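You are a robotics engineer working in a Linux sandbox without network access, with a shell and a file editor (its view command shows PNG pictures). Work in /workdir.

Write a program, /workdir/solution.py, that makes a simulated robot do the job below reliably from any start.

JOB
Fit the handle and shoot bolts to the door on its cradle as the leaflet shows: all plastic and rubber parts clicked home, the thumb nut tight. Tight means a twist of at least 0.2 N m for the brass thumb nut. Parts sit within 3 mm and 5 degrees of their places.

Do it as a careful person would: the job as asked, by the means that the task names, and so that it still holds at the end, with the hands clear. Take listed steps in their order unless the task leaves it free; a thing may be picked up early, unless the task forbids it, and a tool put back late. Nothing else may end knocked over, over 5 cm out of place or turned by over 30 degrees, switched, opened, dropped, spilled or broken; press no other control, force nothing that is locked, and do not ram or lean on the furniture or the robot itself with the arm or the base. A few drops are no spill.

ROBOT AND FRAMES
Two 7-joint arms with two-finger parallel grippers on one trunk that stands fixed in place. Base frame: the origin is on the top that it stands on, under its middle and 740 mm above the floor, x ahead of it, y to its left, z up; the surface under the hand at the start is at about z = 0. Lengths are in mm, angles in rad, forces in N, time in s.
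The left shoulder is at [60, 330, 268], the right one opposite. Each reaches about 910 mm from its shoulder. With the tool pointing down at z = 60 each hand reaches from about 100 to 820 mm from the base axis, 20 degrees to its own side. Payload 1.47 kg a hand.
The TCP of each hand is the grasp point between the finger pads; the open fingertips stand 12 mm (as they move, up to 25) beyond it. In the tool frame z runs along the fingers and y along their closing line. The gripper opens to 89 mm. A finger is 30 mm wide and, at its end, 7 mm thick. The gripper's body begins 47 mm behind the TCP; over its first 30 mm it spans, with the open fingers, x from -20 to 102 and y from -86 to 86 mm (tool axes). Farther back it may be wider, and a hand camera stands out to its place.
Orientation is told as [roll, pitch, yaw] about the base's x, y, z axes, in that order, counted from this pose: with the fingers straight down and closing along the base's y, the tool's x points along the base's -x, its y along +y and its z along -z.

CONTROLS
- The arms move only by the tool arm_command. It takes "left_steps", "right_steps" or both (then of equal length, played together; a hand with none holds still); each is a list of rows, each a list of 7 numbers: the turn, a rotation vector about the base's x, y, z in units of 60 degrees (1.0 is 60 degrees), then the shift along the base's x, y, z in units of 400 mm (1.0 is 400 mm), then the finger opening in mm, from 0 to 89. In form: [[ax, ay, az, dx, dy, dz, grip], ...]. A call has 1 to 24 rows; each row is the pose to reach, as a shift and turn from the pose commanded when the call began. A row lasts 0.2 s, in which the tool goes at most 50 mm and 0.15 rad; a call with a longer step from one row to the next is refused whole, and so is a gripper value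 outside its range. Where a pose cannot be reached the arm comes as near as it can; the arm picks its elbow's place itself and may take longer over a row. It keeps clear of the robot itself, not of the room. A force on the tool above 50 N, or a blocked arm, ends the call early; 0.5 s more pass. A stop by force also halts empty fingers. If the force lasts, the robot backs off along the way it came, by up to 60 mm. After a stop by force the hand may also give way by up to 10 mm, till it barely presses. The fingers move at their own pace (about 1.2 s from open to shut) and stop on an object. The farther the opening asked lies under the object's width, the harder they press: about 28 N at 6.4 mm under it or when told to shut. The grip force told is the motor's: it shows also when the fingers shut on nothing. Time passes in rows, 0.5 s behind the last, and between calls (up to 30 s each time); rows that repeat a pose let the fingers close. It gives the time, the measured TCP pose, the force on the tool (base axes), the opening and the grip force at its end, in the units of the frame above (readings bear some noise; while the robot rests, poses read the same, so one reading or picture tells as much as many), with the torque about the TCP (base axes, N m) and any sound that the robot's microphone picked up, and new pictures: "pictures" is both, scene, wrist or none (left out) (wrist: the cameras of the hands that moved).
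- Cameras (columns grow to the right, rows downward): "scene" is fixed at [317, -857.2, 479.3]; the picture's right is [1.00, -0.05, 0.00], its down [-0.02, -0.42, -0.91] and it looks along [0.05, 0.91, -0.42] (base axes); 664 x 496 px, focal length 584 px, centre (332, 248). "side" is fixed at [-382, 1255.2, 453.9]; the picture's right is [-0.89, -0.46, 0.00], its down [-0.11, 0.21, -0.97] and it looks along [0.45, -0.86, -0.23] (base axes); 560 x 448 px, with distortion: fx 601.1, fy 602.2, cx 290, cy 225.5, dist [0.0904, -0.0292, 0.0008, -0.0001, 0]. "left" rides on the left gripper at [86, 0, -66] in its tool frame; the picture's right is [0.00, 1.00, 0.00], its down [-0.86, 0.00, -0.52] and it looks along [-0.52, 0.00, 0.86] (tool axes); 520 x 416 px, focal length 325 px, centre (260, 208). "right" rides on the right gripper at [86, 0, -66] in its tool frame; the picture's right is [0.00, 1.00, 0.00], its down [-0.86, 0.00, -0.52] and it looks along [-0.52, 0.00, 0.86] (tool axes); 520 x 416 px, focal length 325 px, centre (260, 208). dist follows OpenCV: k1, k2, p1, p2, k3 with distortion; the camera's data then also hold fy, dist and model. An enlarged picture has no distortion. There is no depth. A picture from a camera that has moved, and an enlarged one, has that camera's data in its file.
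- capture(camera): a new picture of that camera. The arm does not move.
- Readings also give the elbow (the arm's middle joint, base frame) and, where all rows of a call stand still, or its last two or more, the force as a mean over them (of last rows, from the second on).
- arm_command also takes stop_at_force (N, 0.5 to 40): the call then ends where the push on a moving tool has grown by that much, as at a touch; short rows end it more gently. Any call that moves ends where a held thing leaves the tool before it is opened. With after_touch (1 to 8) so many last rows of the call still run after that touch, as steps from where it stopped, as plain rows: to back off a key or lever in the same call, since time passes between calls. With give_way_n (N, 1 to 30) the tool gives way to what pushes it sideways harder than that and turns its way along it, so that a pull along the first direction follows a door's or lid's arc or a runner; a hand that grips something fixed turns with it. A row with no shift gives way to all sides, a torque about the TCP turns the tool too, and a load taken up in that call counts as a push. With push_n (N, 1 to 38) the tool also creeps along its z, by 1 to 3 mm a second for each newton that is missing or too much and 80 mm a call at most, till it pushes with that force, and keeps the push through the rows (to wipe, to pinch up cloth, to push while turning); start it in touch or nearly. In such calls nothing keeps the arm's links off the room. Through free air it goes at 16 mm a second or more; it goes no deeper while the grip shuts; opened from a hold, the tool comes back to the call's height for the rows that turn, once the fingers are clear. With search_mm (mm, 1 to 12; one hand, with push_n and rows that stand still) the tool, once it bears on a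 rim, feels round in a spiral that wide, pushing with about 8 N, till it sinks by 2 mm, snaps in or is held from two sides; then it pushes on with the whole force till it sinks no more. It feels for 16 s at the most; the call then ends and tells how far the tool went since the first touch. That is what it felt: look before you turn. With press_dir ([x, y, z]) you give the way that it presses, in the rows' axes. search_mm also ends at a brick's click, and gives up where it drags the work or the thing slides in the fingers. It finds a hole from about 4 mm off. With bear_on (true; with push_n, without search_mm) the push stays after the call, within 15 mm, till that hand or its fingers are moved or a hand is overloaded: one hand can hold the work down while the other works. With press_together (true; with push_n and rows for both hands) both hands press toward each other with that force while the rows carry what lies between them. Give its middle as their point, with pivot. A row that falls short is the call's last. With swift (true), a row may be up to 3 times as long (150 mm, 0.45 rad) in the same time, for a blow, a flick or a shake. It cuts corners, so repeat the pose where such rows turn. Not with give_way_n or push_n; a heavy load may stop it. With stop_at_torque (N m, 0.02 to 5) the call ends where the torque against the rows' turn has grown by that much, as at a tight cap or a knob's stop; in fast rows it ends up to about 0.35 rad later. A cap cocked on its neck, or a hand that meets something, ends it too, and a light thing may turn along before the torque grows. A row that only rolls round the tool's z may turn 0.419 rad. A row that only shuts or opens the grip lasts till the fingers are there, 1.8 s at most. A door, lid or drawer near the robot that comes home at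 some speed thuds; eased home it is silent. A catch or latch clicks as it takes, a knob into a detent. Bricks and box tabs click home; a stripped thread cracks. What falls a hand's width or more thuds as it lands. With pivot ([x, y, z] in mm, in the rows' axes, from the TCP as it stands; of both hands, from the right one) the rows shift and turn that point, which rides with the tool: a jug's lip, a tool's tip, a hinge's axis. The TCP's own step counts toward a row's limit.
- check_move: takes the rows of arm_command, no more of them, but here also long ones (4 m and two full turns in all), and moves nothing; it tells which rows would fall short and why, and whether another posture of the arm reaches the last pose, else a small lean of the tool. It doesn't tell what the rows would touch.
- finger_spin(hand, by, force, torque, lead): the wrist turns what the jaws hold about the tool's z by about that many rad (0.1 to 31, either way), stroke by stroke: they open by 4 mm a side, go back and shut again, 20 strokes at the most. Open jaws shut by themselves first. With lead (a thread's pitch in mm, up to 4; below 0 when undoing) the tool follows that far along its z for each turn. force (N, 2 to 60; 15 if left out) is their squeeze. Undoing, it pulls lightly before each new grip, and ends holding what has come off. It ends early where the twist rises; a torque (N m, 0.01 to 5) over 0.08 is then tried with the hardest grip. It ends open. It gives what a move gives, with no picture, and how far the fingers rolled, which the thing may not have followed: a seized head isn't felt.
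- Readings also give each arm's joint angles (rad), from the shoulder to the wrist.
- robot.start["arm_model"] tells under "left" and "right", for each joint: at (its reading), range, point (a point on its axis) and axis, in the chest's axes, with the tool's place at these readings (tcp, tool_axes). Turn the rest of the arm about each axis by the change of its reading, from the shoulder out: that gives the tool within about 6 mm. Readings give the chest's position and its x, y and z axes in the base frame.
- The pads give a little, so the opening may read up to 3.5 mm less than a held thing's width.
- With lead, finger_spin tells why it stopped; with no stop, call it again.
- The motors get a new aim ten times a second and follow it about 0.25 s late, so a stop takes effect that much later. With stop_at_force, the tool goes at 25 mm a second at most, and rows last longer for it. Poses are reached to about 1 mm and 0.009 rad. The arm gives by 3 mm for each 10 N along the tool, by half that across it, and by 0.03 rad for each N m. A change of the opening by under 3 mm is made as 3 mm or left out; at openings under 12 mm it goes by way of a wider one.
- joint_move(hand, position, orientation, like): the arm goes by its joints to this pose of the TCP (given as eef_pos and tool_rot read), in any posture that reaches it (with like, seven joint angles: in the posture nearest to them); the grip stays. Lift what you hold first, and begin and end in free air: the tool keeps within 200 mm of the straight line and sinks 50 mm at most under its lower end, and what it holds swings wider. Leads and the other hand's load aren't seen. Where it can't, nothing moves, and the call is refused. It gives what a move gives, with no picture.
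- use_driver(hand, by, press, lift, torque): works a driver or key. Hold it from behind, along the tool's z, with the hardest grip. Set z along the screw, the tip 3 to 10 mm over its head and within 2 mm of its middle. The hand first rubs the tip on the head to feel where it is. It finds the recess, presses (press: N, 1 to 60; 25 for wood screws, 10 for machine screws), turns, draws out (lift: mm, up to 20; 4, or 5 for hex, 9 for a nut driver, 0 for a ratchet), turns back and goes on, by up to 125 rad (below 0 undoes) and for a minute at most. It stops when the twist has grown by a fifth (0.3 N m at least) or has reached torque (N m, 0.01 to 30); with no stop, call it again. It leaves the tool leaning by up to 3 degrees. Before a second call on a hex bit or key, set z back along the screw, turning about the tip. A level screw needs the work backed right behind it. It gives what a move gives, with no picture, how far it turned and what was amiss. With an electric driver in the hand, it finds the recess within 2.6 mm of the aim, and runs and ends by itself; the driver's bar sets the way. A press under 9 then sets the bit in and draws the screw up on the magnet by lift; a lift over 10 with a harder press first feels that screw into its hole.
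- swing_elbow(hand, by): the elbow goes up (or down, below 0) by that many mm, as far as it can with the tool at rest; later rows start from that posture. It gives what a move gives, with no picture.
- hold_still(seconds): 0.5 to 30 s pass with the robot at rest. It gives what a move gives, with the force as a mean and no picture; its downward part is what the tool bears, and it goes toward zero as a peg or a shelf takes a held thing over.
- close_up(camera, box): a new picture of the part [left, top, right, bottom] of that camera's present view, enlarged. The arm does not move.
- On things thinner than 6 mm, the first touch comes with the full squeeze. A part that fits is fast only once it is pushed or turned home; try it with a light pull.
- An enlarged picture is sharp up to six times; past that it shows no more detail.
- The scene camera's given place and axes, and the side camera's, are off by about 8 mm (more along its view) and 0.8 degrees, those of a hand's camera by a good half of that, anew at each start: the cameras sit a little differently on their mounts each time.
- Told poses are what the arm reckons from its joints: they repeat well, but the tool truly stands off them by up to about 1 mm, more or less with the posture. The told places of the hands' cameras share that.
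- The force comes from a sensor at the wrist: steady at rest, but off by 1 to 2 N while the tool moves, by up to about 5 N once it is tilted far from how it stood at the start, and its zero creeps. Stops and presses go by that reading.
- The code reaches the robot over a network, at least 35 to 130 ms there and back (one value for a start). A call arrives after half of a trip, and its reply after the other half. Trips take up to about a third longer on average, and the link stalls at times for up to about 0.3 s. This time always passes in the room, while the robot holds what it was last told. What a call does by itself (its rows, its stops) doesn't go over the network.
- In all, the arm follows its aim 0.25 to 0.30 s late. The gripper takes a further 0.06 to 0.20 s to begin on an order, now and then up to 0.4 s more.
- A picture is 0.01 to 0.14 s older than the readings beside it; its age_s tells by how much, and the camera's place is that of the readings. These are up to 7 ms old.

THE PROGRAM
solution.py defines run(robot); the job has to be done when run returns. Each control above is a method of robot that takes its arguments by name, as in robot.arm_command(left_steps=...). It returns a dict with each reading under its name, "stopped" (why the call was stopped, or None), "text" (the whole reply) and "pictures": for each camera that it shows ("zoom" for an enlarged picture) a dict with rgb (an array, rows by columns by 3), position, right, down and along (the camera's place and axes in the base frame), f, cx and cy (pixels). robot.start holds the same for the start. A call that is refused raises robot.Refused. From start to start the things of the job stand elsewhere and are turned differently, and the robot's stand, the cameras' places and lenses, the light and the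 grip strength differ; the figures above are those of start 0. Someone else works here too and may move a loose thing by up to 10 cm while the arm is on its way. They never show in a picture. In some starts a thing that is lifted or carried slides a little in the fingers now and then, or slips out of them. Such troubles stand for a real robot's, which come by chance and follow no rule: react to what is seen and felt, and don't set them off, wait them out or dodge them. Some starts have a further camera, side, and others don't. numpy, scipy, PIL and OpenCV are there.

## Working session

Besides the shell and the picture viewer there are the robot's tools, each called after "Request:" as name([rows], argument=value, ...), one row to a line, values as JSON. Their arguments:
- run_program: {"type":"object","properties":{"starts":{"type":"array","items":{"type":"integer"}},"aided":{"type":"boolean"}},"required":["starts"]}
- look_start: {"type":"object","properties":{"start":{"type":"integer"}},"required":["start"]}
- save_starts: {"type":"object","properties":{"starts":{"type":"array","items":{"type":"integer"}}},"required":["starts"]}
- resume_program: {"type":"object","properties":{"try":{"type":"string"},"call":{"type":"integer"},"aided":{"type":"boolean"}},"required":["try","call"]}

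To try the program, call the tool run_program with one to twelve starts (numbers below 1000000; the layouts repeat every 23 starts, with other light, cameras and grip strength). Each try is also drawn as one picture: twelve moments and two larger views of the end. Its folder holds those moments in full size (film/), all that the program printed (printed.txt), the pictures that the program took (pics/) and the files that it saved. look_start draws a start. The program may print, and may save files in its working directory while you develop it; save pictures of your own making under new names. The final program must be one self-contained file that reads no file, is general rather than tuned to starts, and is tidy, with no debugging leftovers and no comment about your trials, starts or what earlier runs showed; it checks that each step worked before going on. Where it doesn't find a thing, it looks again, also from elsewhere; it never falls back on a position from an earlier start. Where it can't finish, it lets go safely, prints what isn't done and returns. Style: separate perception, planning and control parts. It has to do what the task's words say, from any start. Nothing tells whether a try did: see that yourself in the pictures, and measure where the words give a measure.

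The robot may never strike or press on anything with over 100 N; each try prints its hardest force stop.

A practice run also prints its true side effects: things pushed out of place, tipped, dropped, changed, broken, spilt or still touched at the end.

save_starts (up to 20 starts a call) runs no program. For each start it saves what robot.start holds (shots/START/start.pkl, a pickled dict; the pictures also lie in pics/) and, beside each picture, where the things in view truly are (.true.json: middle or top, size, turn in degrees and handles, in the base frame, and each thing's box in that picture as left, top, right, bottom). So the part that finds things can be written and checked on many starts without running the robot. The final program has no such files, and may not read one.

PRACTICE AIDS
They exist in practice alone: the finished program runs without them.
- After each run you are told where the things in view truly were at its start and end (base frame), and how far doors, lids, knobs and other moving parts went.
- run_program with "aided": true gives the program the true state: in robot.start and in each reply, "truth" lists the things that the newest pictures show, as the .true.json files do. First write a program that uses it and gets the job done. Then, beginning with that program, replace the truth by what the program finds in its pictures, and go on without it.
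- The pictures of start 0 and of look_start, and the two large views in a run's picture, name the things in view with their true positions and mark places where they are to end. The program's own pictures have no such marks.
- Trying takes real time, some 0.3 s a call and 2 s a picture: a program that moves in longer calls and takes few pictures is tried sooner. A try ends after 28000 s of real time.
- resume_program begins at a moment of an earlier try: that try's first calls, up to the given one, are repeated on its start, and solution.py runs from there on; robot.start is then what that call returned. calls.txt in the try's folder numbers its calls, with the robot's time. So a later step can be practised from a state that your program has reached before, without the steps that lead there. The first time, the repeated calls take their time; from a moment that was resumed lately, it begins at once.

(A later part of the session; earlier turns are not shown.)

```bash
cd /workdir && cat src/35_bench.py
```

```text
FLAT = (0.001, 0.001, 0.05, 6, 6, 0.5)
RESTING = (0.015, 0.015, 0.2, 3, 3, 0.2)
FREE = (0.3, 0.3, 0.3, 4, 4, 4)
SQUARE = (-0.05, 0, 0.05)


def tones(colours):
    """Redness, yellowness and lightness, on scales that don't depend on the exposure."""
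    red, green, blue = np.moveaxis(np.log(colours + 5.0), -1, 0)
    return np.stack([red - green, green - blue, np.log(colours.mean(axis=-1) + 5)], axis=-1)


def outline_share(kind, T, view, others=None):
    """The share of a part's outline along which a view shows its colour inside and another outside."""
    points, tangents = edges_in_sight(kind.shape, T, view, others)
    step = unit(np.cross(tangents, points - view.eye)) * max(1.0, 2.3 * view.pixel_size(T[:3, 3]))
    body = kind.shape.solids.placed(T)
    ahead, behind = (body.hide(2 * (points + k * step) - view.eye, view.eye) for k in (1, -1))
    rim = ahead != behind
    if rim.sum() < 6:
        return 0.0
    inward = np.where(ahead[rim, None], step[rim], -step[rim])
    inside, outside = (tones(view.colours(points[rim] + k * inward)) for k in (1, -1))
    distinct = np.linalg.norm(inside - outside, axis=1) > 0.13
    inside[:, 2] -= outside[:, 2]
    return float(np.mean(distinct & np.all((inside > kind.colour.low) & (inside < kind.colour.high), axis=1)))


def peaks(response, view, least, spacing):
    """The pixels of a view at which a shrunk map of it has peaks, the highest first."""
    rows, columns = np.nonzero((response > least) & (response == cv2.dilate(response, np.ones((spacing, spacing)))))
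    order = np.argsort(-response[rows, columns])
    return (np.c_[columns, rows][order] + 0.5) * view.size / response.shape[::-1] - 0.5


def blobs(kind, view, count):
    """Pixels where something of a part's size and colour stands out from its ground, the clearest first."""
    cell = kind.radius / 6
    small, free = view.shrunk(min(view.pixel_size(view.on_level(view.size / 2, 10)[0]) / cell, 1.0))
    ground = cv2.medianBlur(np.clip(small, 0, 255).astype(np.uint8), 25)
    tone = tones(cv2.GaussianBlur(small, (0, 0), 1.6))
    tone[..., 2] -= tones(ground)[..., 2]
    fits = np.all((tone > np.subtract(kind.colour.low, 0.08)) & (tone < np.add(kind.colour.high, 0.08)), axis=2)
    tone[..., :2] -= tones(ground)[..., :2]
    response = np.maximum(tone @ kind.colour.contrast, 0).astype(np.float32) * fits
    response = (cv2.GaussianBlur(response, (0, 0), 2.0) - cv2.GaussianBlur(response, (0, 0), 6.0)) * free
    return peaks(response, view, 0.07, 9)[:count]


def odd_spots(kind, view, things, covered):
    """Pixels around which many edges of a part's colour are neither those of some things nor in covered room."""
    small, free = view.shrunk(min(view.pixel_size(view.on_level(view.size / 2, 10)[0]) / 1.5, 1.0))
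    for thing in things:
        points, tangents = edges_in_sight(thing.shape, thing.pose, view)
        strokes = view.project_shrunk(points[:, None] + tangents[:, None] * [[-3], [3]], small)
        cv2.polylines(free, list(strokes), False, 0, 5)
    for _, corners in covered.bodies:
        if ((corners - view.eye) @ view.pose[:3, 2]).min() > 10:
            outline = cv2.convexHull(view.project_shrunk(corners, small))
            cv2.polylines(cv2.fillConvexPoly(free, outline, 0), [outline], True, 0, 7)
    tone = tones(cv2.GaussianBlur(small, (0, 0), 0.7))
    fits = np.all((tone > kind.colour.low)[..., :2] & (tone < kind.colour.high)[..., :2], axis=2)
    detail = np.minimum(np.square((tone[..., 2] - cv2.GaussianBlur(tone[..., 2], (0, 0), 1.2)) / 0.03), 1)
    return peaks(cv2.GaussianBlur(detail * fits * free, (0, 0), 15), view, 0.1, 25)


def best_fit(shape, poses, views, slack, reaches, others=None):
    fits = [fit(shape, T, views, slack, reaches, others) for T in poses]
    return max(fits, key=lambda f: f.score * f.seen / (f.seen + 25), default=Fit(np.eye(4), 0.0, 0))


def with_ends_matched(bolt, views, slack, others):
    """A shoot bolt's fit, slid along its length or turned end for end till the views show its eye and its tip."""
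    poses = [bolt.pose @ end @ at(x) for end in (at(), at(2 * BOLT.middle[0], yaw=PI)) for x in range(-16, 17, 4)]
    ends = best_fit(BOLT_ENDS, poses, views, (0.002, 0.002, 0.002, 1.5, 1.5, 0.5), (2.5, 1.2, 0.5), others)
    found = fit(BOLT.shape, ends.pose, views, slack, (1.2, 0.5), others)
    return found._replace(score=(found.score + ends.score) / 2)


def clip_marks(T, view):
    """How clearly a view shows a clip's dark groove and its hole where a pose has them."""
    def lightness(points):
        return np.log(view.colours(apply(T, points)).mean(axis=(0, 2)) + 5)

    sight, groove, hole = unit(apply(inverse(T), view.eye)), 0.0, 0.0
    ring = np.array([[turn(a * Z) @ X] for a in np.arange(0, 2 * PI, 0.12)])
    facing = ring[ring[:, 0] @ sight > 0.4]
    if len(facing):
        wall = lightness(7 * facing + np.arange(7, 10, 0.1)[:, None] * Z)
        groove = (np.minimum(wall[:-8], wall[8:]) - wall[4:-4]).max()
    if sight[2] < -0.15:
        hole = lightness(ring * [[5], [1.5]]) @ (1, -1)
    return max(groove, 0) + 0.3 * max(hole, 0)


def with_cap_matched(clip, views, slack, others):
    """The fit of a clip that lies on its side, turned end for end if its groove and its hole say so."""
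    turned = clip.pose @ pose(turn(PI * X), CLIP_WALL * Z)
    if abs(turned[2, 2]) > 0.7 or sum(clip_marks(turned, view) - clip_marks(clip.pose, view) for view in views) < 0.05:
        return clip
    return clip._replace(pose=fit(CLIP.shape, turned, views, slack, (1.2, 0.5), others).pose)


def likeliest(kind, poses, views, slack, reaches, others):
    """Of the fits of a part that begin at some poses, the one that edges, colour and room bear out best."""
    def weight(found):
        share = np.mean([outline_share(kind, found.pose, view, others) for view in views])
        points = apply(found.pose, kind.shape.points)
        sunk = np.mean((others.clearance(points) < -1.5) | (points[:, 2] < -3.5))
        shown = found.seen / (found.seen + 2 * kind.radius * len(views))
        return found.score * (0.6 + share) * shown * max(1 - 5 * sunk, 0.6)

    fits = [fit(kind.shape, T, views, slack, reaches, others) for T in poses]
    if kind is BOLT:
        fits = [with_ends_matched(found, views, slack, others) for found in sorted(fits, key=weight)[-4:]]
    best = max(fits, key=weight)
    return with_cap_matched(best, views, slack, others) if kind is CLIP else best


def find_flat(shape, views, centre, half_x, half_y, yaws, others=None, cell=3.0):
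    """Looks in a region of the bench for a thing that stands flat."""
    poses = []
    for view in views:
        shifts = grid((0, 0, 0), half_x, half_y, cell)
        shifts = shifts[view.covers(shifts + centre, -100)]
        if len(shifts):
            poses += search(shape, [at(*centre, yaw) for yaw in yaws], view, shifts, cell, 2)
    return best_fit(shape, poses, views, FLAT, (2 * cell, cell, 1.5, 0.8), others)


def find_door(view, centre, half_x, half_y):
    """Looks for the door around a point, allowing for a camera that sits off its told place."""
    guesses = [at(*centre, yaw) for yaw in np.arange(-4, 5) * 0.05]
    poses = search(DOOR, guesses, view, grid((0, 0, 0), half_x, half_y, 4.0), 4.0, 2)
    return best_fit(DOOR, poses, [view], (0.03, 0.03, 0.05, 8, 8, 15), (8, 5, 3, 1.5, 0.8))


def find_fallen_door(views, centre, others):
    """Looks around a point for the door, lying at any slant on the bench or the cradle."""
    guesses, corners = [], DOOR.solids.corners
    for yaw, roll, pitch in itertools.product(np.arange(-4, 5) * 0.06, np.arange(-4, 5) * 0.25, np.arange(-2, 3) * 0.1):
        R = turn(yaw * Z) @ turn(pitch * X) @ turn(roll * Y)
        guesses += [pose(R, (*centre[:2], foot - (corners @ R[2]).min())) for foot in (0, 20, 40, 60)]
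    poses = [T for view in views[-2:] for T in search(DOOR, guesses, view, grid((0, 0, 0), 96, 72, 6.0), 6.0, 6)]
    return best_fit(DOOR, poses, views, (0.2, 0.2, 0.1, 10, 10, 20), (12, 8, 5, 3, 1.5, 0.8), others)


def door_misfit(T, seat):
    """How far any point of the door is from its place, along any axis."""
    return np.abs(apply(T, DOOR.points) - apply(seat, DOOR.points)).max()


def door_is_seated(T, seat):
    """Whether the door lies flat between the cradle's tabs. On one of them, an end of it would stand high."""
    return door_misfit(T, seat) < 7 and (apply(T, DOOR.points) - apply(seat, DOOR.points))[:, 2].max() < 4


def guesses_at(kind, rests, view, pixel, ground):
    """Poses of a part whose middle shows at a pixel, for each way to lie on the ground."""
    step = min(0.26, 5 / kind.radius)
    placed = [(T, view.on_level(pixel, ground + apply(T, kind.middle)[2])[0]) for T in rests]
    return [shifted(spun, (x, y, ground)) for T, (x, y, _) in placed for spun in kind.spun(T, step)]


def merit(kind, T, views, others):
    """How well the views that show a place bear out a part there, by its edges and by its colour."""
    marks, others = [(0.0, 1e-3)], others.near(apply(T, kind.middle), kind.radius + 100)
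    for view in views:
        if view.covers(apply(T, kind.middle)):
            poses = search(kind.shape, [T], view, grid((0, 0, 0), 7, 7, 1.0), 1.0, 1)
            found = best_fit(kind.shape, poses, [view], RESTING, (1.5,), others)
            share = outline_share(kind, found.pose, view, others)
            marks.append((found.score * share * min(found.seen / 70, 1), found.seen))
    marks, weights = np.transpose(marks)
    return float(np.average(marks, weights=weights))


def pose_from_one(kind, hint, view, others):
    """The pose of a part that lies in a usual way near a hinted pose, from a close view."""
    cell, poses = max(kind.radius / 40, 0.7), [hint]
    pixel, shifts = view.project(apply(hint, kind.middle)), grid((0, 0, 0), 18 * cell, 18 * cell, cell)
    levels, counts = np.unique(others.level_under(apply(hint, kind.shape.points) + 8 * Z).round(), return_counts=True)
    for ground in levels[np.argsort(-counts)[:3]]:
        poses += search(kind.shape, guesses_at(kind, kind.rests, view, pixel, ground), view, shifts, cell, 3)
    return likeliest(kind, poses, [view], RESTING, (3, 1.5, 0.8, 0.4), others)


def guesses_around(kind, pivot, point):
    """Poses of a part, turned in every way that it may lie, that have a place of it at a point."""
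    tilts = np.radians({BOLT: (0, 6, 12, 20), WASHER: (0, 15, 30, 45)}.get(kind, np.arange(0, 181, 22.5)))
    rests = [kind.lying(tilt, azimuth) for tilt in tilts for azimuth in (
        np.arange(0, 2 * PI / kind.folds, 0.45 / max(np.sin(tilt), 0.05)) if kind.folds else [PI / 2])]
    return [shifted(T, point - apply(T, pivot)) for rest in rests for T in kind.spun(rest, min(0.26, 7 / kind.radius))]


def pose_from_two(kind, hints, views, others):
    """The pose of a part that lies in any way near the first of some hinted poses, from two close views."""
    point, cell = apply(hints[0], kind.middle), max(kind.radius / 30, 0.7)
    guesses, poses = guesses_around(kind, kind.middle, point), list(hints)
    for first, second in (views, views[::-1]):
        ray = unit(point - first.eye)
        along = (np.arange(-25, 26)[:, None, None] * cell * ray + grid((0, 0, 0), cell, cell, cell)).reshape(-1, 3)
        for T in search(kind.shape, guesses, first, grid((0, 0, 0), 12 * cell, 12 * cell, cell), cell, 6):
            poses += search(kind.shape, [T], second, along, cell, 1)
    return likeliest(kind, poses, views, FREE, (4 * cell, 2.5 * cell, 1.5 * cell, 0.5), others)


def pose_in_hand(kind, T, tool, view):
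    """The pose of a held part that was gripped at T, but may have slid between the fingers.

    One view hardly tells how far off the part is, so a slide is taken to go down and out of the fingers.
    """
    closing, ray = tool[:3, 1], T[:3, 3] - view.eye
    ray = unit(ray - (ray @ closing) * closing)
    pads = pose(np.c_[np.cross(closing, ray), closing, ray], apply(tool, (0, 0, 18)))
    fall = unit(tool[:3, 2] - Z) @ pads[:3, :3]

    def slide(distance_seen):
        """The shift, in the axes of the pads, that shows as so long across the view."""
        beyond = max(distance_seen * np.sign(fall[0]) - 1.3, 0)
        return np.array([distance_seen, 0, beyond * fall[2] / max(abs(fall[0]), 0.5)])

    def settle(guess, turning):
        found = fit(kind.shape, guess, [view], (0.015, turning, 0.015, 1.5, 1, 1.2), (2.5, 1.2, 0.5),
                    frame=pose(pads[:3, :3], (guess @ inverse(T) @ pads)[:3, 3]))
        shift = (inverse(pads) @ found.pose @ inverse(T) @ pads)[:3, 3]
        return found._replace(pose=shifted(found.pose, (slide(shift[0])[2] - shift[2]) * ray))

    def weight(found):
        way = distance(found.pose @ inverse(T) @ pads, pads)
        share = outline_share(kind, found.pose, view)
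        return found.score * np.sqrt(found.seen) * (0.6 + share) / (1 + (way / 25) ** 2)

    firm = settle(T, 0.008)
    if firm.score > 0.55 and kind.misfit(firm.pose, T) < 1.8:
        return firm
    guesses = [pads @ pose(turn(a * Y), aside * Y) @ inverse(pads) @ T
               for a in np.arange(-8, 9) * 0.08 for aside in (-1.2, 0, 1.2)]
    shifts = np.array([slide(way) for way in np.arange(-14, 15) * 0.7]) @ pads[:3, :3].T
    slid = max((settle(guess, 0.1) for guess in [firm.pose] + search(kind.shape, guesses, view, shifts, 0.7, 5)),
               key=weight)
    return slid if weight(slid) > 1.2 * weight(firm) else firm


def seat_as_seen(seat, anchor, views, others):
    """A seat, shifted to where the views show the thing that it belongs to."""
    def shift(found):
        return (found.pose @ inverse(anchor.pose) @ seat - seat)[:3, 3] * (1, 1, 0)

    slack = (0.002, 0.002, 0.01 if anchor.kind is None else 0.03, 1.5, 1.5, 0.3)
    fits = [fit(anchor.shape, shifted(anchor.pose, aside), views, slack, (2, 1, 0.4), others)
            for aside in grid((0, 0, 0), 2.4, 2.4, 2.4)]
    found = max(fits, key=lambda f: f.score * f.seen / (f.seen + 25) / (1 + (np.linalg.norm(shift(f)) / 5) ** 2))
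    trusted = found.score > 0.3 and found.seen > 20 and np.linalg.norm(shift(found)) < 6
    return shifted(seat, shift(found)) if trusted else seat


class Thing:
    """A shape at a pose. A part has a kind, and is loose till it is fitted."""

    def __init__(self, shape, T, kind=None, score=1.0):
        self.shape, self.pose, self.kind, self.score = shape, T, kind, score
        self.loose = kind is not None
        self.views = []  # close views that show the part where it is now
        self.failures = 0

    @property
    def middle(self):
        return apply(self.pose, self.kind.middle if self.kind else (0, 0, 0))

    @property
    def solids(self):
        return self.shape.solids.placed(self.pose)


def lies_over(thing, part):
    """Whether a part lies on the cradle or in the door, as the thing may be, or close to where the door is held."""
    return bool(np.all(np.abs(apply(inverse(thing.pose), part.middle)[:2]) < (76, 196)))


class Bench:
    """What is known of the things on the bench."""

    def __init__(self):
        self.clear()

    def clear(self):
        self.things, self.dismissed = [], []
        self.door = self.cradle = self.board = None
        self.foreign = robot_room() + unexplored_room()

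    def add(self, *arguments):
        self.things.append(Thing(*arguments))
        return self.things[-1]

    def fitted(self, kind):
        return [t for t in self.things if t.kind is kind and not t.loose]

    def sightings(self, kind):
        """The loose parts of a kind that may be there, the surest first."""
        return sorted((t for t in self.things if t.kind is kind and t.loose), key=lambda t: -t.score)

    def loose(self, kinds=KINDS):
        """The surest sightings, as many of each kind as are still to be fitted."""
        return [t for kind in kinds for t in self.sightings(kind)[:kind.count - len(self.fitted(kind))]]

    def solids(self, without=(), loose=True):
        things = [t for t in self.things if not t.loose] + (self.loose() if loose else [])
        return Solids(body for t in things if t not in without for body in t.solids.bodies) + self.foreign

    def in_work_place(self, points):
        """Which points lie on this job's stretch of the bench, clear of the things that aren't part of it."""
        offsets = points[:, 1] - self.cradle.pose[1, 3]
        clear = self.foreign.clearance(points * (1, 1, 0) + 10 * Z) > 4
        return clear & (offsets > -610) & (offsets < 520) & (points[:, 0] > -40)

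    def dismiss(self, part):
        self.things = [t for t in self.things if t is not part]
        self.dismissed.append(part)

    def _rivals(self, kind, middle):
        """The sightings that can't be true if a part of this kind has its middle there."""
        return [t for t in self.things if t.kind and (t.kind is kind or max(kind.radius, t.kind.radius) < 35)
                and np.linalg.norm(t.middle - middle) < 0.6 * min(kind.radius + t.kind.radius, 50)]

    def drop_doubles(self, part):
        doubles = [t for t in self._rivals(part.kind, part.middle) if t.loose and t.score < 0.5]
        doubles += [t for t in self.sightings(part.kind) if np.linalg.norm(t.middle - part.middle) < 8]
        self.things = [t for t in self.things if t is part or t not in doubles]

    def _on_mark(self, point):
        """Whether a label or a hole lies there that can pass for a part."""
        marks = [apply(self.cradle.pose, (59, y, 0)) for y in range(-24, 25, 12)]
        marks += [apply(self.door.pose, (SPINDLE_X, 0, 0)), apply(self.board.pose, (30, 54, 0))]
        return any(np.linalg.norm((mark - point)[:2]) < 13 for mark in marks)

    def note(self, kind, T, views, others):
        """Takes a sighting of a part, unless something surer is known to be there."""
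        middle = apply(T, kind.middle)
        usual = abs(T[2, 2] - kind.rests[0][2, 2]) < 0.2
        doubts = sum(t.kind is kind and np.linalg.norm(t.middle - middle) < 15 for t in self.dismissed)
        score = merit(kind, T, views, others) * (1.0 if usual else 0.75) * 0.5 ** (doubts + self._on_mark(middle))
        rivals = self._rivals(kind, middle)
        if score > 0.17 and all(t.loose and t.score < score for t in rivals):
            self.things = [t for t in self.things if t not in rivals]
            self.add(kind.shape, T, kind, score)

    def find_neighbours(self, views):
        """Finds the things around the cradle that are not part of the job."""
        x, y, _ = self.cradle.pose[:3, 3]
        self.foreign = robot_room() + surroundings_room().placed(at(x, y))
        found = find_flat(LEAFLET, views, (x + 280, y, 0), 70, 200, np.arange(-3, 4) * 0.04, cell=4.0)
        for T in [found.pose] if found.score > 0.3 else [at(x + 255, y + aside) for aside in (-150, 150)]:
            self.foreign += LEAFLET.solids.placed(T)
        found = find_flat(OTHER_KIT, views, (x + 30, y + 600, 0), 120, 170, SQUARE)
        if found.score > 0.35:
            self.foreign += other_kit_room().placed(found.pose)

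    def _blob_poses(self, kind, view, fixed):
        """Poses of a small part that may explain the spots of its colour in a view."""
        raised, tried = fixed.placed(at(z=6)), 0
        for pixel in blobs(kind, view, 60):
            point = raised.first_hit(view.on_level(pixel, 6), view.eye)
            known = [t for t in self.things if t.kind and t.score > 0.55
                     and np.linalg.norm(view.project(t.middle) - pixel) * view.pixel_size(t.middle) < 11]
            if known or not self.in_work_place(point)[0] or tried >= kind.count + 7:
                continue
            tried, cell = tried + 1, max(view.pixel_size(point[0]), 0.9)
            near = fixed.near(point[0], 110)
            guesses = guesses_at(kind, kind.rests, view, pixel, near.level_under(point[0]))
            poses = search(kind.shape, guesses, view, grid((0, 0, 0), kind.radius / 2, kind.radius / 2, cell), cell, 3)
            yield best_fit(kind.shape, poses, [view], RESTING, (2.5, 1.2), near)

    def _edge_poses(self, kind, view, fixed, levels, rests):
        """Poses of a part that match the edges anywhere in a view."""
        cell = float(np.clip(kind.radius / 10, 1.2, 3.0))
        corners = view.on_level(view.size * np.array([(0.5, 0.5), (0, 0), (1, 1)]), 0)
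        half = min(np.linalg.norm(corners[1:] - corners[0], axis=1).max(), 450)
        coarse = grid(corners[0], half, half, 5 * cell)
        coarse = coarse[self.in_work_place(coarse)]
        ground = fixed.level_under(coarse + 90 * Z)
        for level in levels:
            shifts = coarse[(np.abs(ground - level) < 13) & view.covers(coarse + level * Z, 5)] - corners[0]
            shifts = (shifts[:, None] + grid((0, 0, 0), 2 * cell, 2 * cell, cell)).reshape(-1, 3)
            guesses = [shifted(T, corners[0] + level * Z)
                       for rest in rests for T in kind.spun(rest, 2 * cell / kind.radius)]
            for T in search(kind.shape, guesses, view, shifts, cell, 2 * kind.count + 2) if len(shifts) else ():
                yield fit(kind.shape, T, [view], (0.02, 0.02, 0.1, 6, 6, 0.5), (2 * cell, cell, 1.2), fixed)

    def _propped_handles(self, view, fixed):
        """Poses of the handle, at any slant, that may explain the odd spots in a view."""
        covered = sum((t.solids for t in self.loose() if t.kind is not HANDLE), self.foreign)
        spots = odd_spots(HANDLE, view, [t for t in self.things if not t.loose], covered)
        points = fixed.placed(at(z=18)).first_hit(view.on_level(spots, 22), view.eye) if len(spots) else spots
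        for point in points[self.in_work_place(points)][:3] if len(points) else ():
            guesses = [T for T in guesses_around(HANDLE, (10, 0, 30), point)
                       if apply(T, HANDLE.shape.solids.corners)[:, 2].min() > -25]
            poses = search(HANDLE.shape, guesses, view, grid((0, 0, 0), 26, 26, 2.2), 2.2, 16)
            yield likeliest(HANDLE, poses, [view], FREE, (10, 6, 3, 1.2), fixed.near(point, 150))

    def scan(self, views, kinds, thorough=False):
        """Notes the loose parts of these kinds that the views show."""
        fixed = self.solids(loose=False)
        for rack in [t for t in self.things if t.shape is RACK and BOLT in kinds]:
            for y in RACK_ROWS:
                poses = [rack.pose @ at(0, y, RACK_TOP, yaw) @ at(-BOLT.middle[0]) for yaw in (0, PI)]
                self.note(BOLT, best_fit(BOLT.shape, poses, views, FLAT, (5, 3, 1.5, 0.8)).pose, views, fixed)
        for kind, view in itertools.product(kinds, views):
            wanting = len([t for t in self.loose([kind]) if t.score > 0.4]) + len(self.fitted(kind)) < kind.count
            fits = [self._blob_poses(kind, view, fixed)] if kind in SMALL_KINDS else []
            if wanting and thorough:
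                levels = (0, RACK_TOP, CRADLE_TOP + 20) if kind is BOLT else (0, BOARD_TOP, CRADLE_TOP + 2)
                fits.append(self._edge_poses(kind, view, fixed, levels, kind.rests))
                fits += [self._propped_handles(view, fixed)] if kind is HANDLE else []
            elif wanting and not fits:
                fits.append(self._edge_poses(kind, view, fixed, (RACK_TOP if kind is BOLT else 0,), kind.rests[:1]))
            for found in itertools.chain(*fits):
                if found.score > 0.3 and found.seen > 25:
                    self.note(kind, found.pose, views, fixed)
```

```bash
cd /workdir && cat src/30_fit.py src/60_control.py
```

```text
# ======================================================================================
# Perception
# ======================================================================================

class View:
    """A picture with its camera's pose, and the bodies of the hand that stand in its way."""

    def __init__(self, picture, camera, correction=None, blockers=None):
        self.camera = camera
        axes = np.c_[picture["right"], picture["down"], picture["along"]]
        self.told = pose(Rotation.from_matrix(axes).as_matrix(), picture["position"])
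        self.pose = self.told if correction is None else self.told @ correction
        self.f, self.centre = picture["f"], np.array([picture["cx"], picture["cy"]]) - 0.5
        self.rgb = picture["rgb"]
        self.size = np.array(self.rgb.shape[1::-1])
        self.blockers = blockers or Solids()
        self._blurred, self._fields = {}, {}

    @property
    def eye(self):
        return self.pose[:3, 3]

    def project(self, points):
        local = (points - self.eye) @ self.pose[:3, :3]
        return self.centre + self.f * local[..., :2] / np.maximum(local[..., 2:], 1e-3)

    def rays(self, pixels):
        flat = (np.atleast_2d(pixels) - self.centre) / self.f
        return unit(np.c_[flat, np.ones(len(flat))] @ self.pose[:3, :3].T)

    def on_level(self, pixels, z):
        rays = self.rays(pixels)
        return self.eye + rays * (z - self.eye[2]) / np.minimum(rays[:, 2:], -0.05)

    def covers(self, points, border=3):
        pixels = self.project(points)
        return ((pixels > border) & (pixels < self.size - 1 - border)).all(axis=-1)

    def pixel_size(self, point):
        return max(float((point - self.eye) @ self.pose[:3, 2]), 1.0) / self.f

    def colours(self, points, blur=0.8):
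        """The colours at these points in space, from a picture smoothed over so many pixels."""
        level = int(np.clip(round(2 * np.log2(blur / 0.8)), 0, 7))
        if level not in self._blurred:
            self._blurred[level] = cv2.GaussianBlur(self.rgb.astype(np.float32), (0, 0), 0.8 * 2 ** (level / 2))
        pixels = self.project(points).astype(np.float32).reshape(len(points), -1, 2)
        values = cv2.remap(self._blurred[level], pixels, None, cv2.INTER_LINEAR, borderMode=cv2.BORDER_REPLICATE)
        return values.reshape(*points.shape[:-1], 3)

    def shrunk(self, scale):
        """The picture at a smaller scale, and where the hand leaves it free."""
        size = np.maximum(np.round(self.size * scale).astype(int), 8)
        small = cv2.resize(self.rgb.astype(np.float32), size, interpolation=cv2.INTER_AREA)
        free = np.ones(small.shape[:2], np.uint8)
        for _, corners in self.blockers.bodies:
            cv2.fillConvexPoly(free, cv2.convexHull(self.project_shrunk(corners, small)), 0)
        return small, cv2.erode(free, np.ones((5, 5)))

    def project_shrunk(self, points, small):
        """The whole pixels at which points show in a shrunk picture."""
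        pixels = (self.project(points) + 0.5) * small.shape[1::-1] / self.size - 0.5
        return np.round(np.clip(pixels, -1e4, 1e4)).astype(np.int32)

    def edge_field(self, scale):
        """For each pixel of the shrunk picture, the edge there as a vector at twice its angle."""
        scale = min(1.12 ** round(np.log(scale) / np.log(1.12)), 1.0)
        if scale not in self._fields:
            small, free = self.shrunk(scale)
            small = cv2.GaussianBlur(small, (0, 0), 0.7)
            slope = cv2.Sobel(small, -1, 1, 0) + 1j * cv2.Sobel(small, -1, 0, 1)
            field = np.square(slope).sum(axis=2) / np.square(8 * (small.mean(axis=2) + 50))
            field *= free / (np.abs(field) + 0.04 ** 2)
            self._fields[scale] = np.dstack([field.real, field.imag]).astype(np.float32)
        return self._fields[scale]


Fit = namedtuple("Fit", "pose score seen")
Fit.__doc__ = "A pose, the share of the edges in sight that the pictures confirm, and their count."


def edges_in_sight(shape, T, view, others=None):
    """Edge points of a shape at pose T that a view should show, with their tangents."""
    eye = apply(inverse(T), view.eye)
    points, tangents = shape.edges(eye)
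    shown = ~shape.solids.hide(points, eye, -0.12)
    points, tangents = apply(T, points[shown]), tangents[shown] @ T[:3, :3].T
    shown = view.covers(points) & (np.abs((tangents * unit(points - view.eye)).sum(axis=1)) < 0.96)
    points, tangents = points[shown], tangents[shown]
    shown = ~view.blockers.hide(points, view.eye, 0.4)
    if others is not None:
        shown &= ~others.hide(points, view.eye, -0.2)
    return points[shown], tangents[shown]


def find_edges(view, points, tangents, reach):
    """Looks across each edge point, within a reach, for the likeliest step in colour.

    Returns the directions looked in, the offsets found and how clear each step is (0 to 1).
    """
    pixel = view.pixel_size(points.mean(axis=0))
    pitch = max(reach / 8, 0.6 * pixel)
    half = max(int(round(reach / pitch)), 2) + 2
    offsets = np.arange(-half, half + 1) * pitch
    across = unit(np.cross(tangents, points - view.eye))
    along = np.array([-1.0, 0.0, 1.0]) * max(1.3 * pixel, 0.3)
    grid = (points[:, None, None] + offsets[None, :, None, None] * across[:, None, None]
            + along[None, None, :, None] * tangents[:, None, None])
    blur = max(0.8, 0.8 * pitch / pixel)
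    colours = view.colours(grid, blur)
    profile = colours.mean(axis=2)
    slope = np.linalg.norm(profile[:, 2:] - profile[:, :-2], axis=2) / (2 * pitch / pixel)
    drift = np.linalg.norm(colours[:, 1:-1, 2] - colours[:, 1:-1, 0], axis=2) / (2 * along[2] / pixel)
    slope = np.maximum(slope - drift, 0) * np.hypot(blur, 1.0) / (profile[:, 1:-1].mean(axis=2) + 50)
    peak = (slope[:, 1:-1] >= slope[:, :-2]) & (slope[:, 1:-1] > slope[:, 2:])
    clarity = slope[:, 1:-1] ** 2 / (slope[:, 1:-1] ** 2 + 0.045 ** 2)
    merit = peak * clarity * slope[:, 1:-1] ** 0.3 * np.exp(-(offsets[2:-2] / offsets[-3]) ** 2)
    rows, best = np.arange(len(points)), merit.argmax(axis=1)
    before, top, after = (slope[rows, best + k] for k in range(3))
    between = np.clip(0.5 * (before - after) / np.minimum(before - 2 * top + after, -1e-9), -0.5, 0.5)
    return across, offsets[2:-2][best] + between * pitch, (peak * clarity)[rows, best]


def fit(shape, T, views, slack, reaches=(3.0, 1.5, 0.8, 0.4), others=None, frame=None):
    """Moves a shape from pose T till its edges lie on those in the pictures.

    slack tells how far the pose may be off T: three turns, then three shifts, about and along
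    the axes of a frame (if left out, those of the base frame, laid through the shape's origin).
    """
    start = frame = pose(position=T[:3, 3]) if frame is None else frame
    basis = np.kron(np.eye(2), start[:3, :3])
    prior = basis @ np.diag(1 / np.square(slack)) @ basis.T
    within, score, seen = inverse(frame) @ T, 0.0, 0
    for reach in np.repeat(reaches, 2):
        found = []
        for view in views:
            points, tangents = edges_in_sight(shape, T, view, others)
            if len(points):
                floor = max(0.12, 0.6 * view.pixel_size(T[:3, 3]))
                found.append((points, *find_edges(view, points, tangents, reach), np.full(len(points), floor)))
        if sum(len(f[0]) for f in found) < 8:
            return Fit(T, 0.0, 0)
        points, across, offsets, clarity, floor = (np.concatenate(column) for column in zip(*found))
        jacobian = np.c_[np.cross(points - frame[:3, 3], across), across]
        drift, step = difference(frame, start), np.zeros(6)
        for share in (1.0, 0.6, 0.4, 0.3):
            scale = np.maximum(share * reach, floor)
            weights = clarity / (1 + ((offsets - jacobian @ step) / scale) ** 2) ** 2 / (2 * scale) ** 2
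            weights *= min(1.0, 60 / len(points))  # the errors along an edge don't average out
            step = np.linalg.solve(jacobian.T @ (weights[:, None] * jacobian) + prior,
                                   jacobian.T @ (weights * offsets) - prior @ drift)
        frame = moved(frame, step)
        T = frame @ within
        misses = (offsets - jacobian @ step) / np.maximum(2 * floor, 0.35)
        score, seen = float(np.mean(clarity * np.exp(-misses ** 2))), len(points)
    return Fit(T, score, seen)


def grid(centre, half_x, half_y, cell):
    """Level points around a centre."""
    xs, ys = (np.arange(-round(half / cell), round(half / cell) + 1) * cell for half in (half_x, half_y))
    return np.stack(np.meshgrid(xs, ys, [0.0]), axis=-1).reshape(-1, 3) + centre


def search(shape, guesses, view, shifts, cell, count):
    """Tries a shape at each guessed pose with each shift; gives the poses that match a view best."""
    field = view.edge_field(view.pixel_size(guesses[0][:3, 3] + shifts.mean(axis=0)) / cell)
    scale = np.array(field.shape[1::-1]) / view.size
    lens = np.c_[np.r_[np.diag(view.f * scale), [(0, 0)]], np.r_[(view.centre + 0.5) * scale - 0.5, 1]]
    lens = lens @ view.pose[:3, :3].T
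    batches = np.array_split((shifts @ lens.T).astype(np.float32), len(shifts) // 600 + 1)
    matches = []
    for T in guesses:
        eye = apply(inverse(T), view.eye)
        points, tangents = shape.edges(eye)
        chosen = np.linspace(0, len(points) - 1, min(len(points), 200)).astype(int)
        chosen = chosen[~shape.solids.hide(points[chosen], eye, -0.12)]
        if not len(chosen):  # the camera would be inside the shape
            continue
        points, tangents = apply(T, points[chosen]), tangents[chosen] @ T[:3, :3].T
        along = (view.project(points + tangents) - view.project(points)) @ (1, 1j)
        weights = -along ** 2 / (np.abs(along) + 1e-6) / np.abs(along).sum()
        weights = np.c_[weights.real, weights.imag].ravel().astype(np.float32)
        seen, scores = (lens @ (points - view.eye).T).astype(np.float32), []
        for batch in batches:
            u, v, w = (seen[k] + batch[:, k:k + 1] for k in range(3))
            scores.append(cv2.remap(field, u / w, v / w, cv2.INTER_NEAREST).reshape(len(batch), -1) @ weights)
        scores = np.concatenate(scores)
        for _ in range(min(count, 3)):
            best = scores.argmax()
            matches.append((scores[best], shifted(T, shifts[best])))
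            good = np.flatnonzero(scores > 0.3 * scores[best])
            scores[good[np.abs(shifts[good] - shifts[best]).max(axis=1) < 8 * cell]] = -1
    corners, distinct = shape.solids.corners[::5], []
    for score, T in sorted(matches, key=lambda match: -match[0]):
        if score < 0 or len(distinct) == count:
            break
        if all(np.abs(apply(T, corners) - apply(other, corners)).max() > 5 * cell for other in distinct):
            distinct.append(T)
    return distinct


def mount_from(sightings):
    """How a camera truly sits on its hand, from (view, pose) sightings of a thing flat on the bench.

    Gives the thing's pose as well, and by how many mm the sightings disagree.
    """
    def misfits(p):
        correction, thing = pose(turn(p[:3]), p[3:6]), at(p[6], p[7], 0, p[8])
        errors = [difference(view.told @ correction @ inverse(view.pose) @ T, thing) for view, T in sightings]
        return np.r_[np.ravel(np.array(errors) / (0.004, 0.004, 0.002, 0.5, 0.5, 0.7)), p[:3] / 0.01, p[3:6] / 8]

    T = sightings[0][1]
    solution = least_squares(misfits, np.r_[np.zeros(6), T[:2, 3], yaw_of(T)], loss="soft_l1", x_scale="jac")
    p, spread = solution.x, np.abs(solution.fun[:-6].reshape(-1, 6)[:, 3:]).max() * 0.6
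    return pose(turn(p[:3]), p[3:6]), at(*p[6:8], 0, p[8]), spread


def mount_correction(sightings):
    """The same from sightings of the door, which is fitted anew in each view from where they all put it."""
    views = [view for view, _ in sightings]
    for reaches in ((3, 1.5, 0.8), *[(2, 1, 0.6)] * 3):
        correction, door, _ = mount_from(sightings)
        for view in views:
            view.pose = view.told @ correction
        fits = [fit(DOOR, door, [view], (0.006, 0.006, 0.006, 1.5, 1.5, 1.5), reaches) for view in views]
        sightings = [(view, found.pose) for view, found in zip(views, fits)]
    correction, door, spread = mount_from(sightings)
    return correction, door, spread if sorted(found.score for found in fits)[-3] > 0.42 else np.inf


# ======================================================================================
# Control
# ======================================================================================

class Trouble(Exception):
    """A step did not go as planned."""


class Rig:
    """The robot, with its newest readings."""

    def __init__(self, robot):
        self.robot, self.readings = robot, robot.start
        self.hands = [Hand(self, side, name) for side, name in enumerate(("left", "right"))]
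        self.clicks = 0  # those that were heard, less those that were heard coming undone
        self.loss = {}  # where the hands stood when a held thing fell

    def call(self, control, **arguments):
        try:
            self.readings = getattr(self.robot, control)(**arguments)
        except self.robot.Refused as refusal:
            raise Trouble(f"{control} was refused: {refusal}") from None
        heard = str(self.readings.get("heard"))
        self.clicks += heard.count("snap") + heard.count("click") - heard.count("pop")
        if "left the tool" in str(self.readings["stopped"]):
            self.loss = {hand: hand.pose for hand in self.hands}
        return self.readings

    def play(self, paths, **options):
        """Runs rows that take each hand through its poses; tells why they were stopped."""
        steps = {hand.name + "_steps": hand.rows(path) for hand, path in paths.items()}
        reply = self.call("arm_command", **steps, **options)
        short = {what: why for what, why in reply.items() if "out of reach" in what}
        for hand, path in paths.items():
            if any(hand.name in what for what in short) and distance(hand.pose, path[-1]) > 8:
                hand.beyond.append(path[-1])
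        return reply["stopped"] or next(iter(short.values()), None)

    def move(self, targets, stride=45.0, rest=0, **options):
        """Takes hands straight to their targets, by so many mm a row, and rests for some rows."""
        steps = {hand: difference(target, hand.pose) for hand, target in targets.items()}
        count = int(np.ceil(max(max(np.linalg.norm(s[:3]) / 0.14, np.linalg.norm(s[3:]) / stride, 1)
                                for s in steps.values())))
        calls = int(np.ceil(count / (24 - rest)))
        count = int(np.ceil(count / calls))
        shares = np.minimum(np.arange(1, count + rest + 1) / count, 1) / calls
        for _ in range(calls):
            paths = {hand: [moved(hand.pose, step * share) for share in shares] for hand, step in steps.items()}
            stopped = self.play(paths, **options)
            if stopped:
                return stopped
        return None


class Hand:
    """One arm with its gripper and its camera."""

    def __init__(self, rig, side, name):
        self.rig, self.side, self.name = rig, side, name
        start = rig.readings
        chest = pose(np.array(start["chest axes"]).T, start["chest position"])
        self.kinematics = Kinematics(start["arm_model"][name], chest)
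        self.opening = min(self.gap, 89.0)
        self.lens = View(start["pictures"][name], name)
        self.mount = inverse(self.pose) @ self.lens.told
        self.correction = np.eye(4)
        self.parked = False
        self.beyond = []  # poses that the arm would not go to

    def _reading(self, key):
        return self.rig.readings[f"{self.name}_{key}"]

    @property
    def pose(self):
        return pose(Rotation.from_euler("xyz", self._reading("tool_rot")).as_matrix() @ TOOL_DOWN,
                    self._reading("eef_pos"))

    @property
    def joints(self):
        return np.array(self._reading("joint angles"))

    @property
    def gap(self):
        return self._reading("finger_gap")

    @property
    def force(self):
        return np.array(self._reading("force"))

    @property
    def twist(self):
        return float(self.pose[:3, 2] @ self._reading("wrist_torque"))

    def holds(self, width):
        return max(width - 6, 1.5) < self.gap < width + 2.5

    def rows(self, path):
        scale = np.repeat([PI / 3, 400.0], 3)
        return [[*map(float, difference(T, self.pose) / scale), float(self.opening)] for T in path]

    def move(self, target, **options):
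        return self.rig.move({self: target}, **options)

    def reach(self, target, **options):
        """A straight move that has to arrive, or else is taken back."""
        start = self.pose
        if distance(start, target) > 1.5:
            stopped = self.move(target, **options)
            if distance(self.pose, target) > (3 if stopped else 8):
                self.move(start, stride=30)
                raise Trouble(f"the {self.name} hand did not get there: {stopped}")

    def rise(self, height):
        """Goes straight up, and on where only a change of its load has stopped it."""
        top = shifted(self.pose, height * Z)
        if "left the tool" in (self.move(top, stride=30) or ""):
            self.move(top, stride=30)

    def jaws(self, opening):
        if abs(opening - self.opening) > 2:
            self.opening = opening
            self.rig.play({self: [self.pose]})

    def bear_down(self, rows, **options):
        """Pushes straight down for some rows."""
        return self.rig.play({self: [self.pose] * rows}, press_dir=[0, 0, -1], **options)

    def change_push(self, newtons):
        """Presses down so much harder, or less, making up for how the arm yields: upward and outward."""
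        outward = unit((self.pose[:3, 3] - self.kinematics.shoulder) * (1, 1, 0))
        self.move(shifted(self.pose, -newtons * (0.25 * outward + 0.5 * Z)), stride=7 if newtons < 0 else 2)

    def _swing(self, target, joints):
        orientation = Rotation.from_matrix(target[:3, :3] @ TOOL_DOWN).as_euler("xyz")
        stopped = self.rig.call("joint_move", hand=self.name, position=target[:3, 3].tolist(),
                                orientation=orientation.tolist(), like=joints.tolist())["stopped"]
        if stopped:
            raise Trouble(f"the {self.name} arm was stopped: {stopped}")

    def lead(self, tools):
        """Takes the tool through a line of poses that lie close together."""
        path = [self.pose]
        for T in tools:
            step = difference(T, path[-1])
            count = int(max(np.linalg.norm(step[:3]) / 0.12, np.linalg.norm(step[3:]) / 40)) + 1
            path += [moved(path[-1], step * (k + 1) / count) for k in range(count)]
        for k in range(1, len(path), 18):
            rows = path[k:k + 18]
            stopped = self.rig.play({self: rows})
            if distance(self.pose, rows[-1]) > 5:
                reached = int(np.argmin([distance(self.pose, T) for T in path]))
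                for T in path[max(reached - 4, 0):max(reached, 1)][::-1]:
                    self.move(T)
                raise Trouble(f"the {self.name} arm was stopped: {stopped}")

    def follow(self, outward, joints, inward):
        """Takes a planned way. Where the arm won't go by its joints, the tool is led along the same path."""
        self.parked = False
        for T in outward:
            self.reach(T)
        tools = [*self.kinematics.chain(joints)[0][:-1], inward[0]]
        span = np.abs(joints[-1] - joints[0])
        ends = np.linspace(0, len(joints) - 1, int(max(span[0] / 1.1, span[4] / 1.6)) + 2).round().astype(int)
        for first, last in zip(ends, ends[1:]):
            try:
                self._swing(tools[last], joints[last])
            except Trouble:
                if distance(self.pose, tools[first]) > 20:
                    raise
                self.lead(tools[first + 1:last + 1])
        for T in inward:
            self.reach(T)

    def _close_up(self, corner, size):
        box = [*map(float, corner), *map(float, np.minimum(corner + size, self.lens.size))]
        return self.rig.robot.close_up(camera=self.name, box=box)["pictures"]["zoom"]

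    def _view(self, picture):
        return View(picture, self.name, self.correction, finger_solids(self.gap).placed(self.pose))

    def look(self, point, width):
        """An enlarged view that shows so many mm around a point."""
        self.lens.pose = self.pose @ self.mount @ self.correction
        size = self.lens.size * np.clip(width / self.lens.pixel_size(point) / self.lens.size[1], 1 / 6, 1)
        corner = np.clip(self.lens.project(point) - size / 2, 0, self.lens.size - size)
        return self._view(self._close_up(corner, size))

    def overview(self):
        """The camera's whole view, put together from four enlarged tiles of matched brightness."""
        size = self.lens.size / 2
        pictures = [self._close_up(size * corner, size) for corner in ((0, 0), (1, 0), (0, 1), (1, 1))]
        a, b, c, d = (picture["rgb"].astype(np.float32) + 1 for picture in pictures)
        b *= np.median(a[:, -1] / b[:, 0], axis=0)
        c *= np.median(a[-1] / c[0], axis=0)
        d *= np.median(b[-1] / d[0], axis=0)
        return self._view(dict(pictures[0], rgb=np.vstack([np.hstack([a, b]), np.hstack([c, d])])))
```

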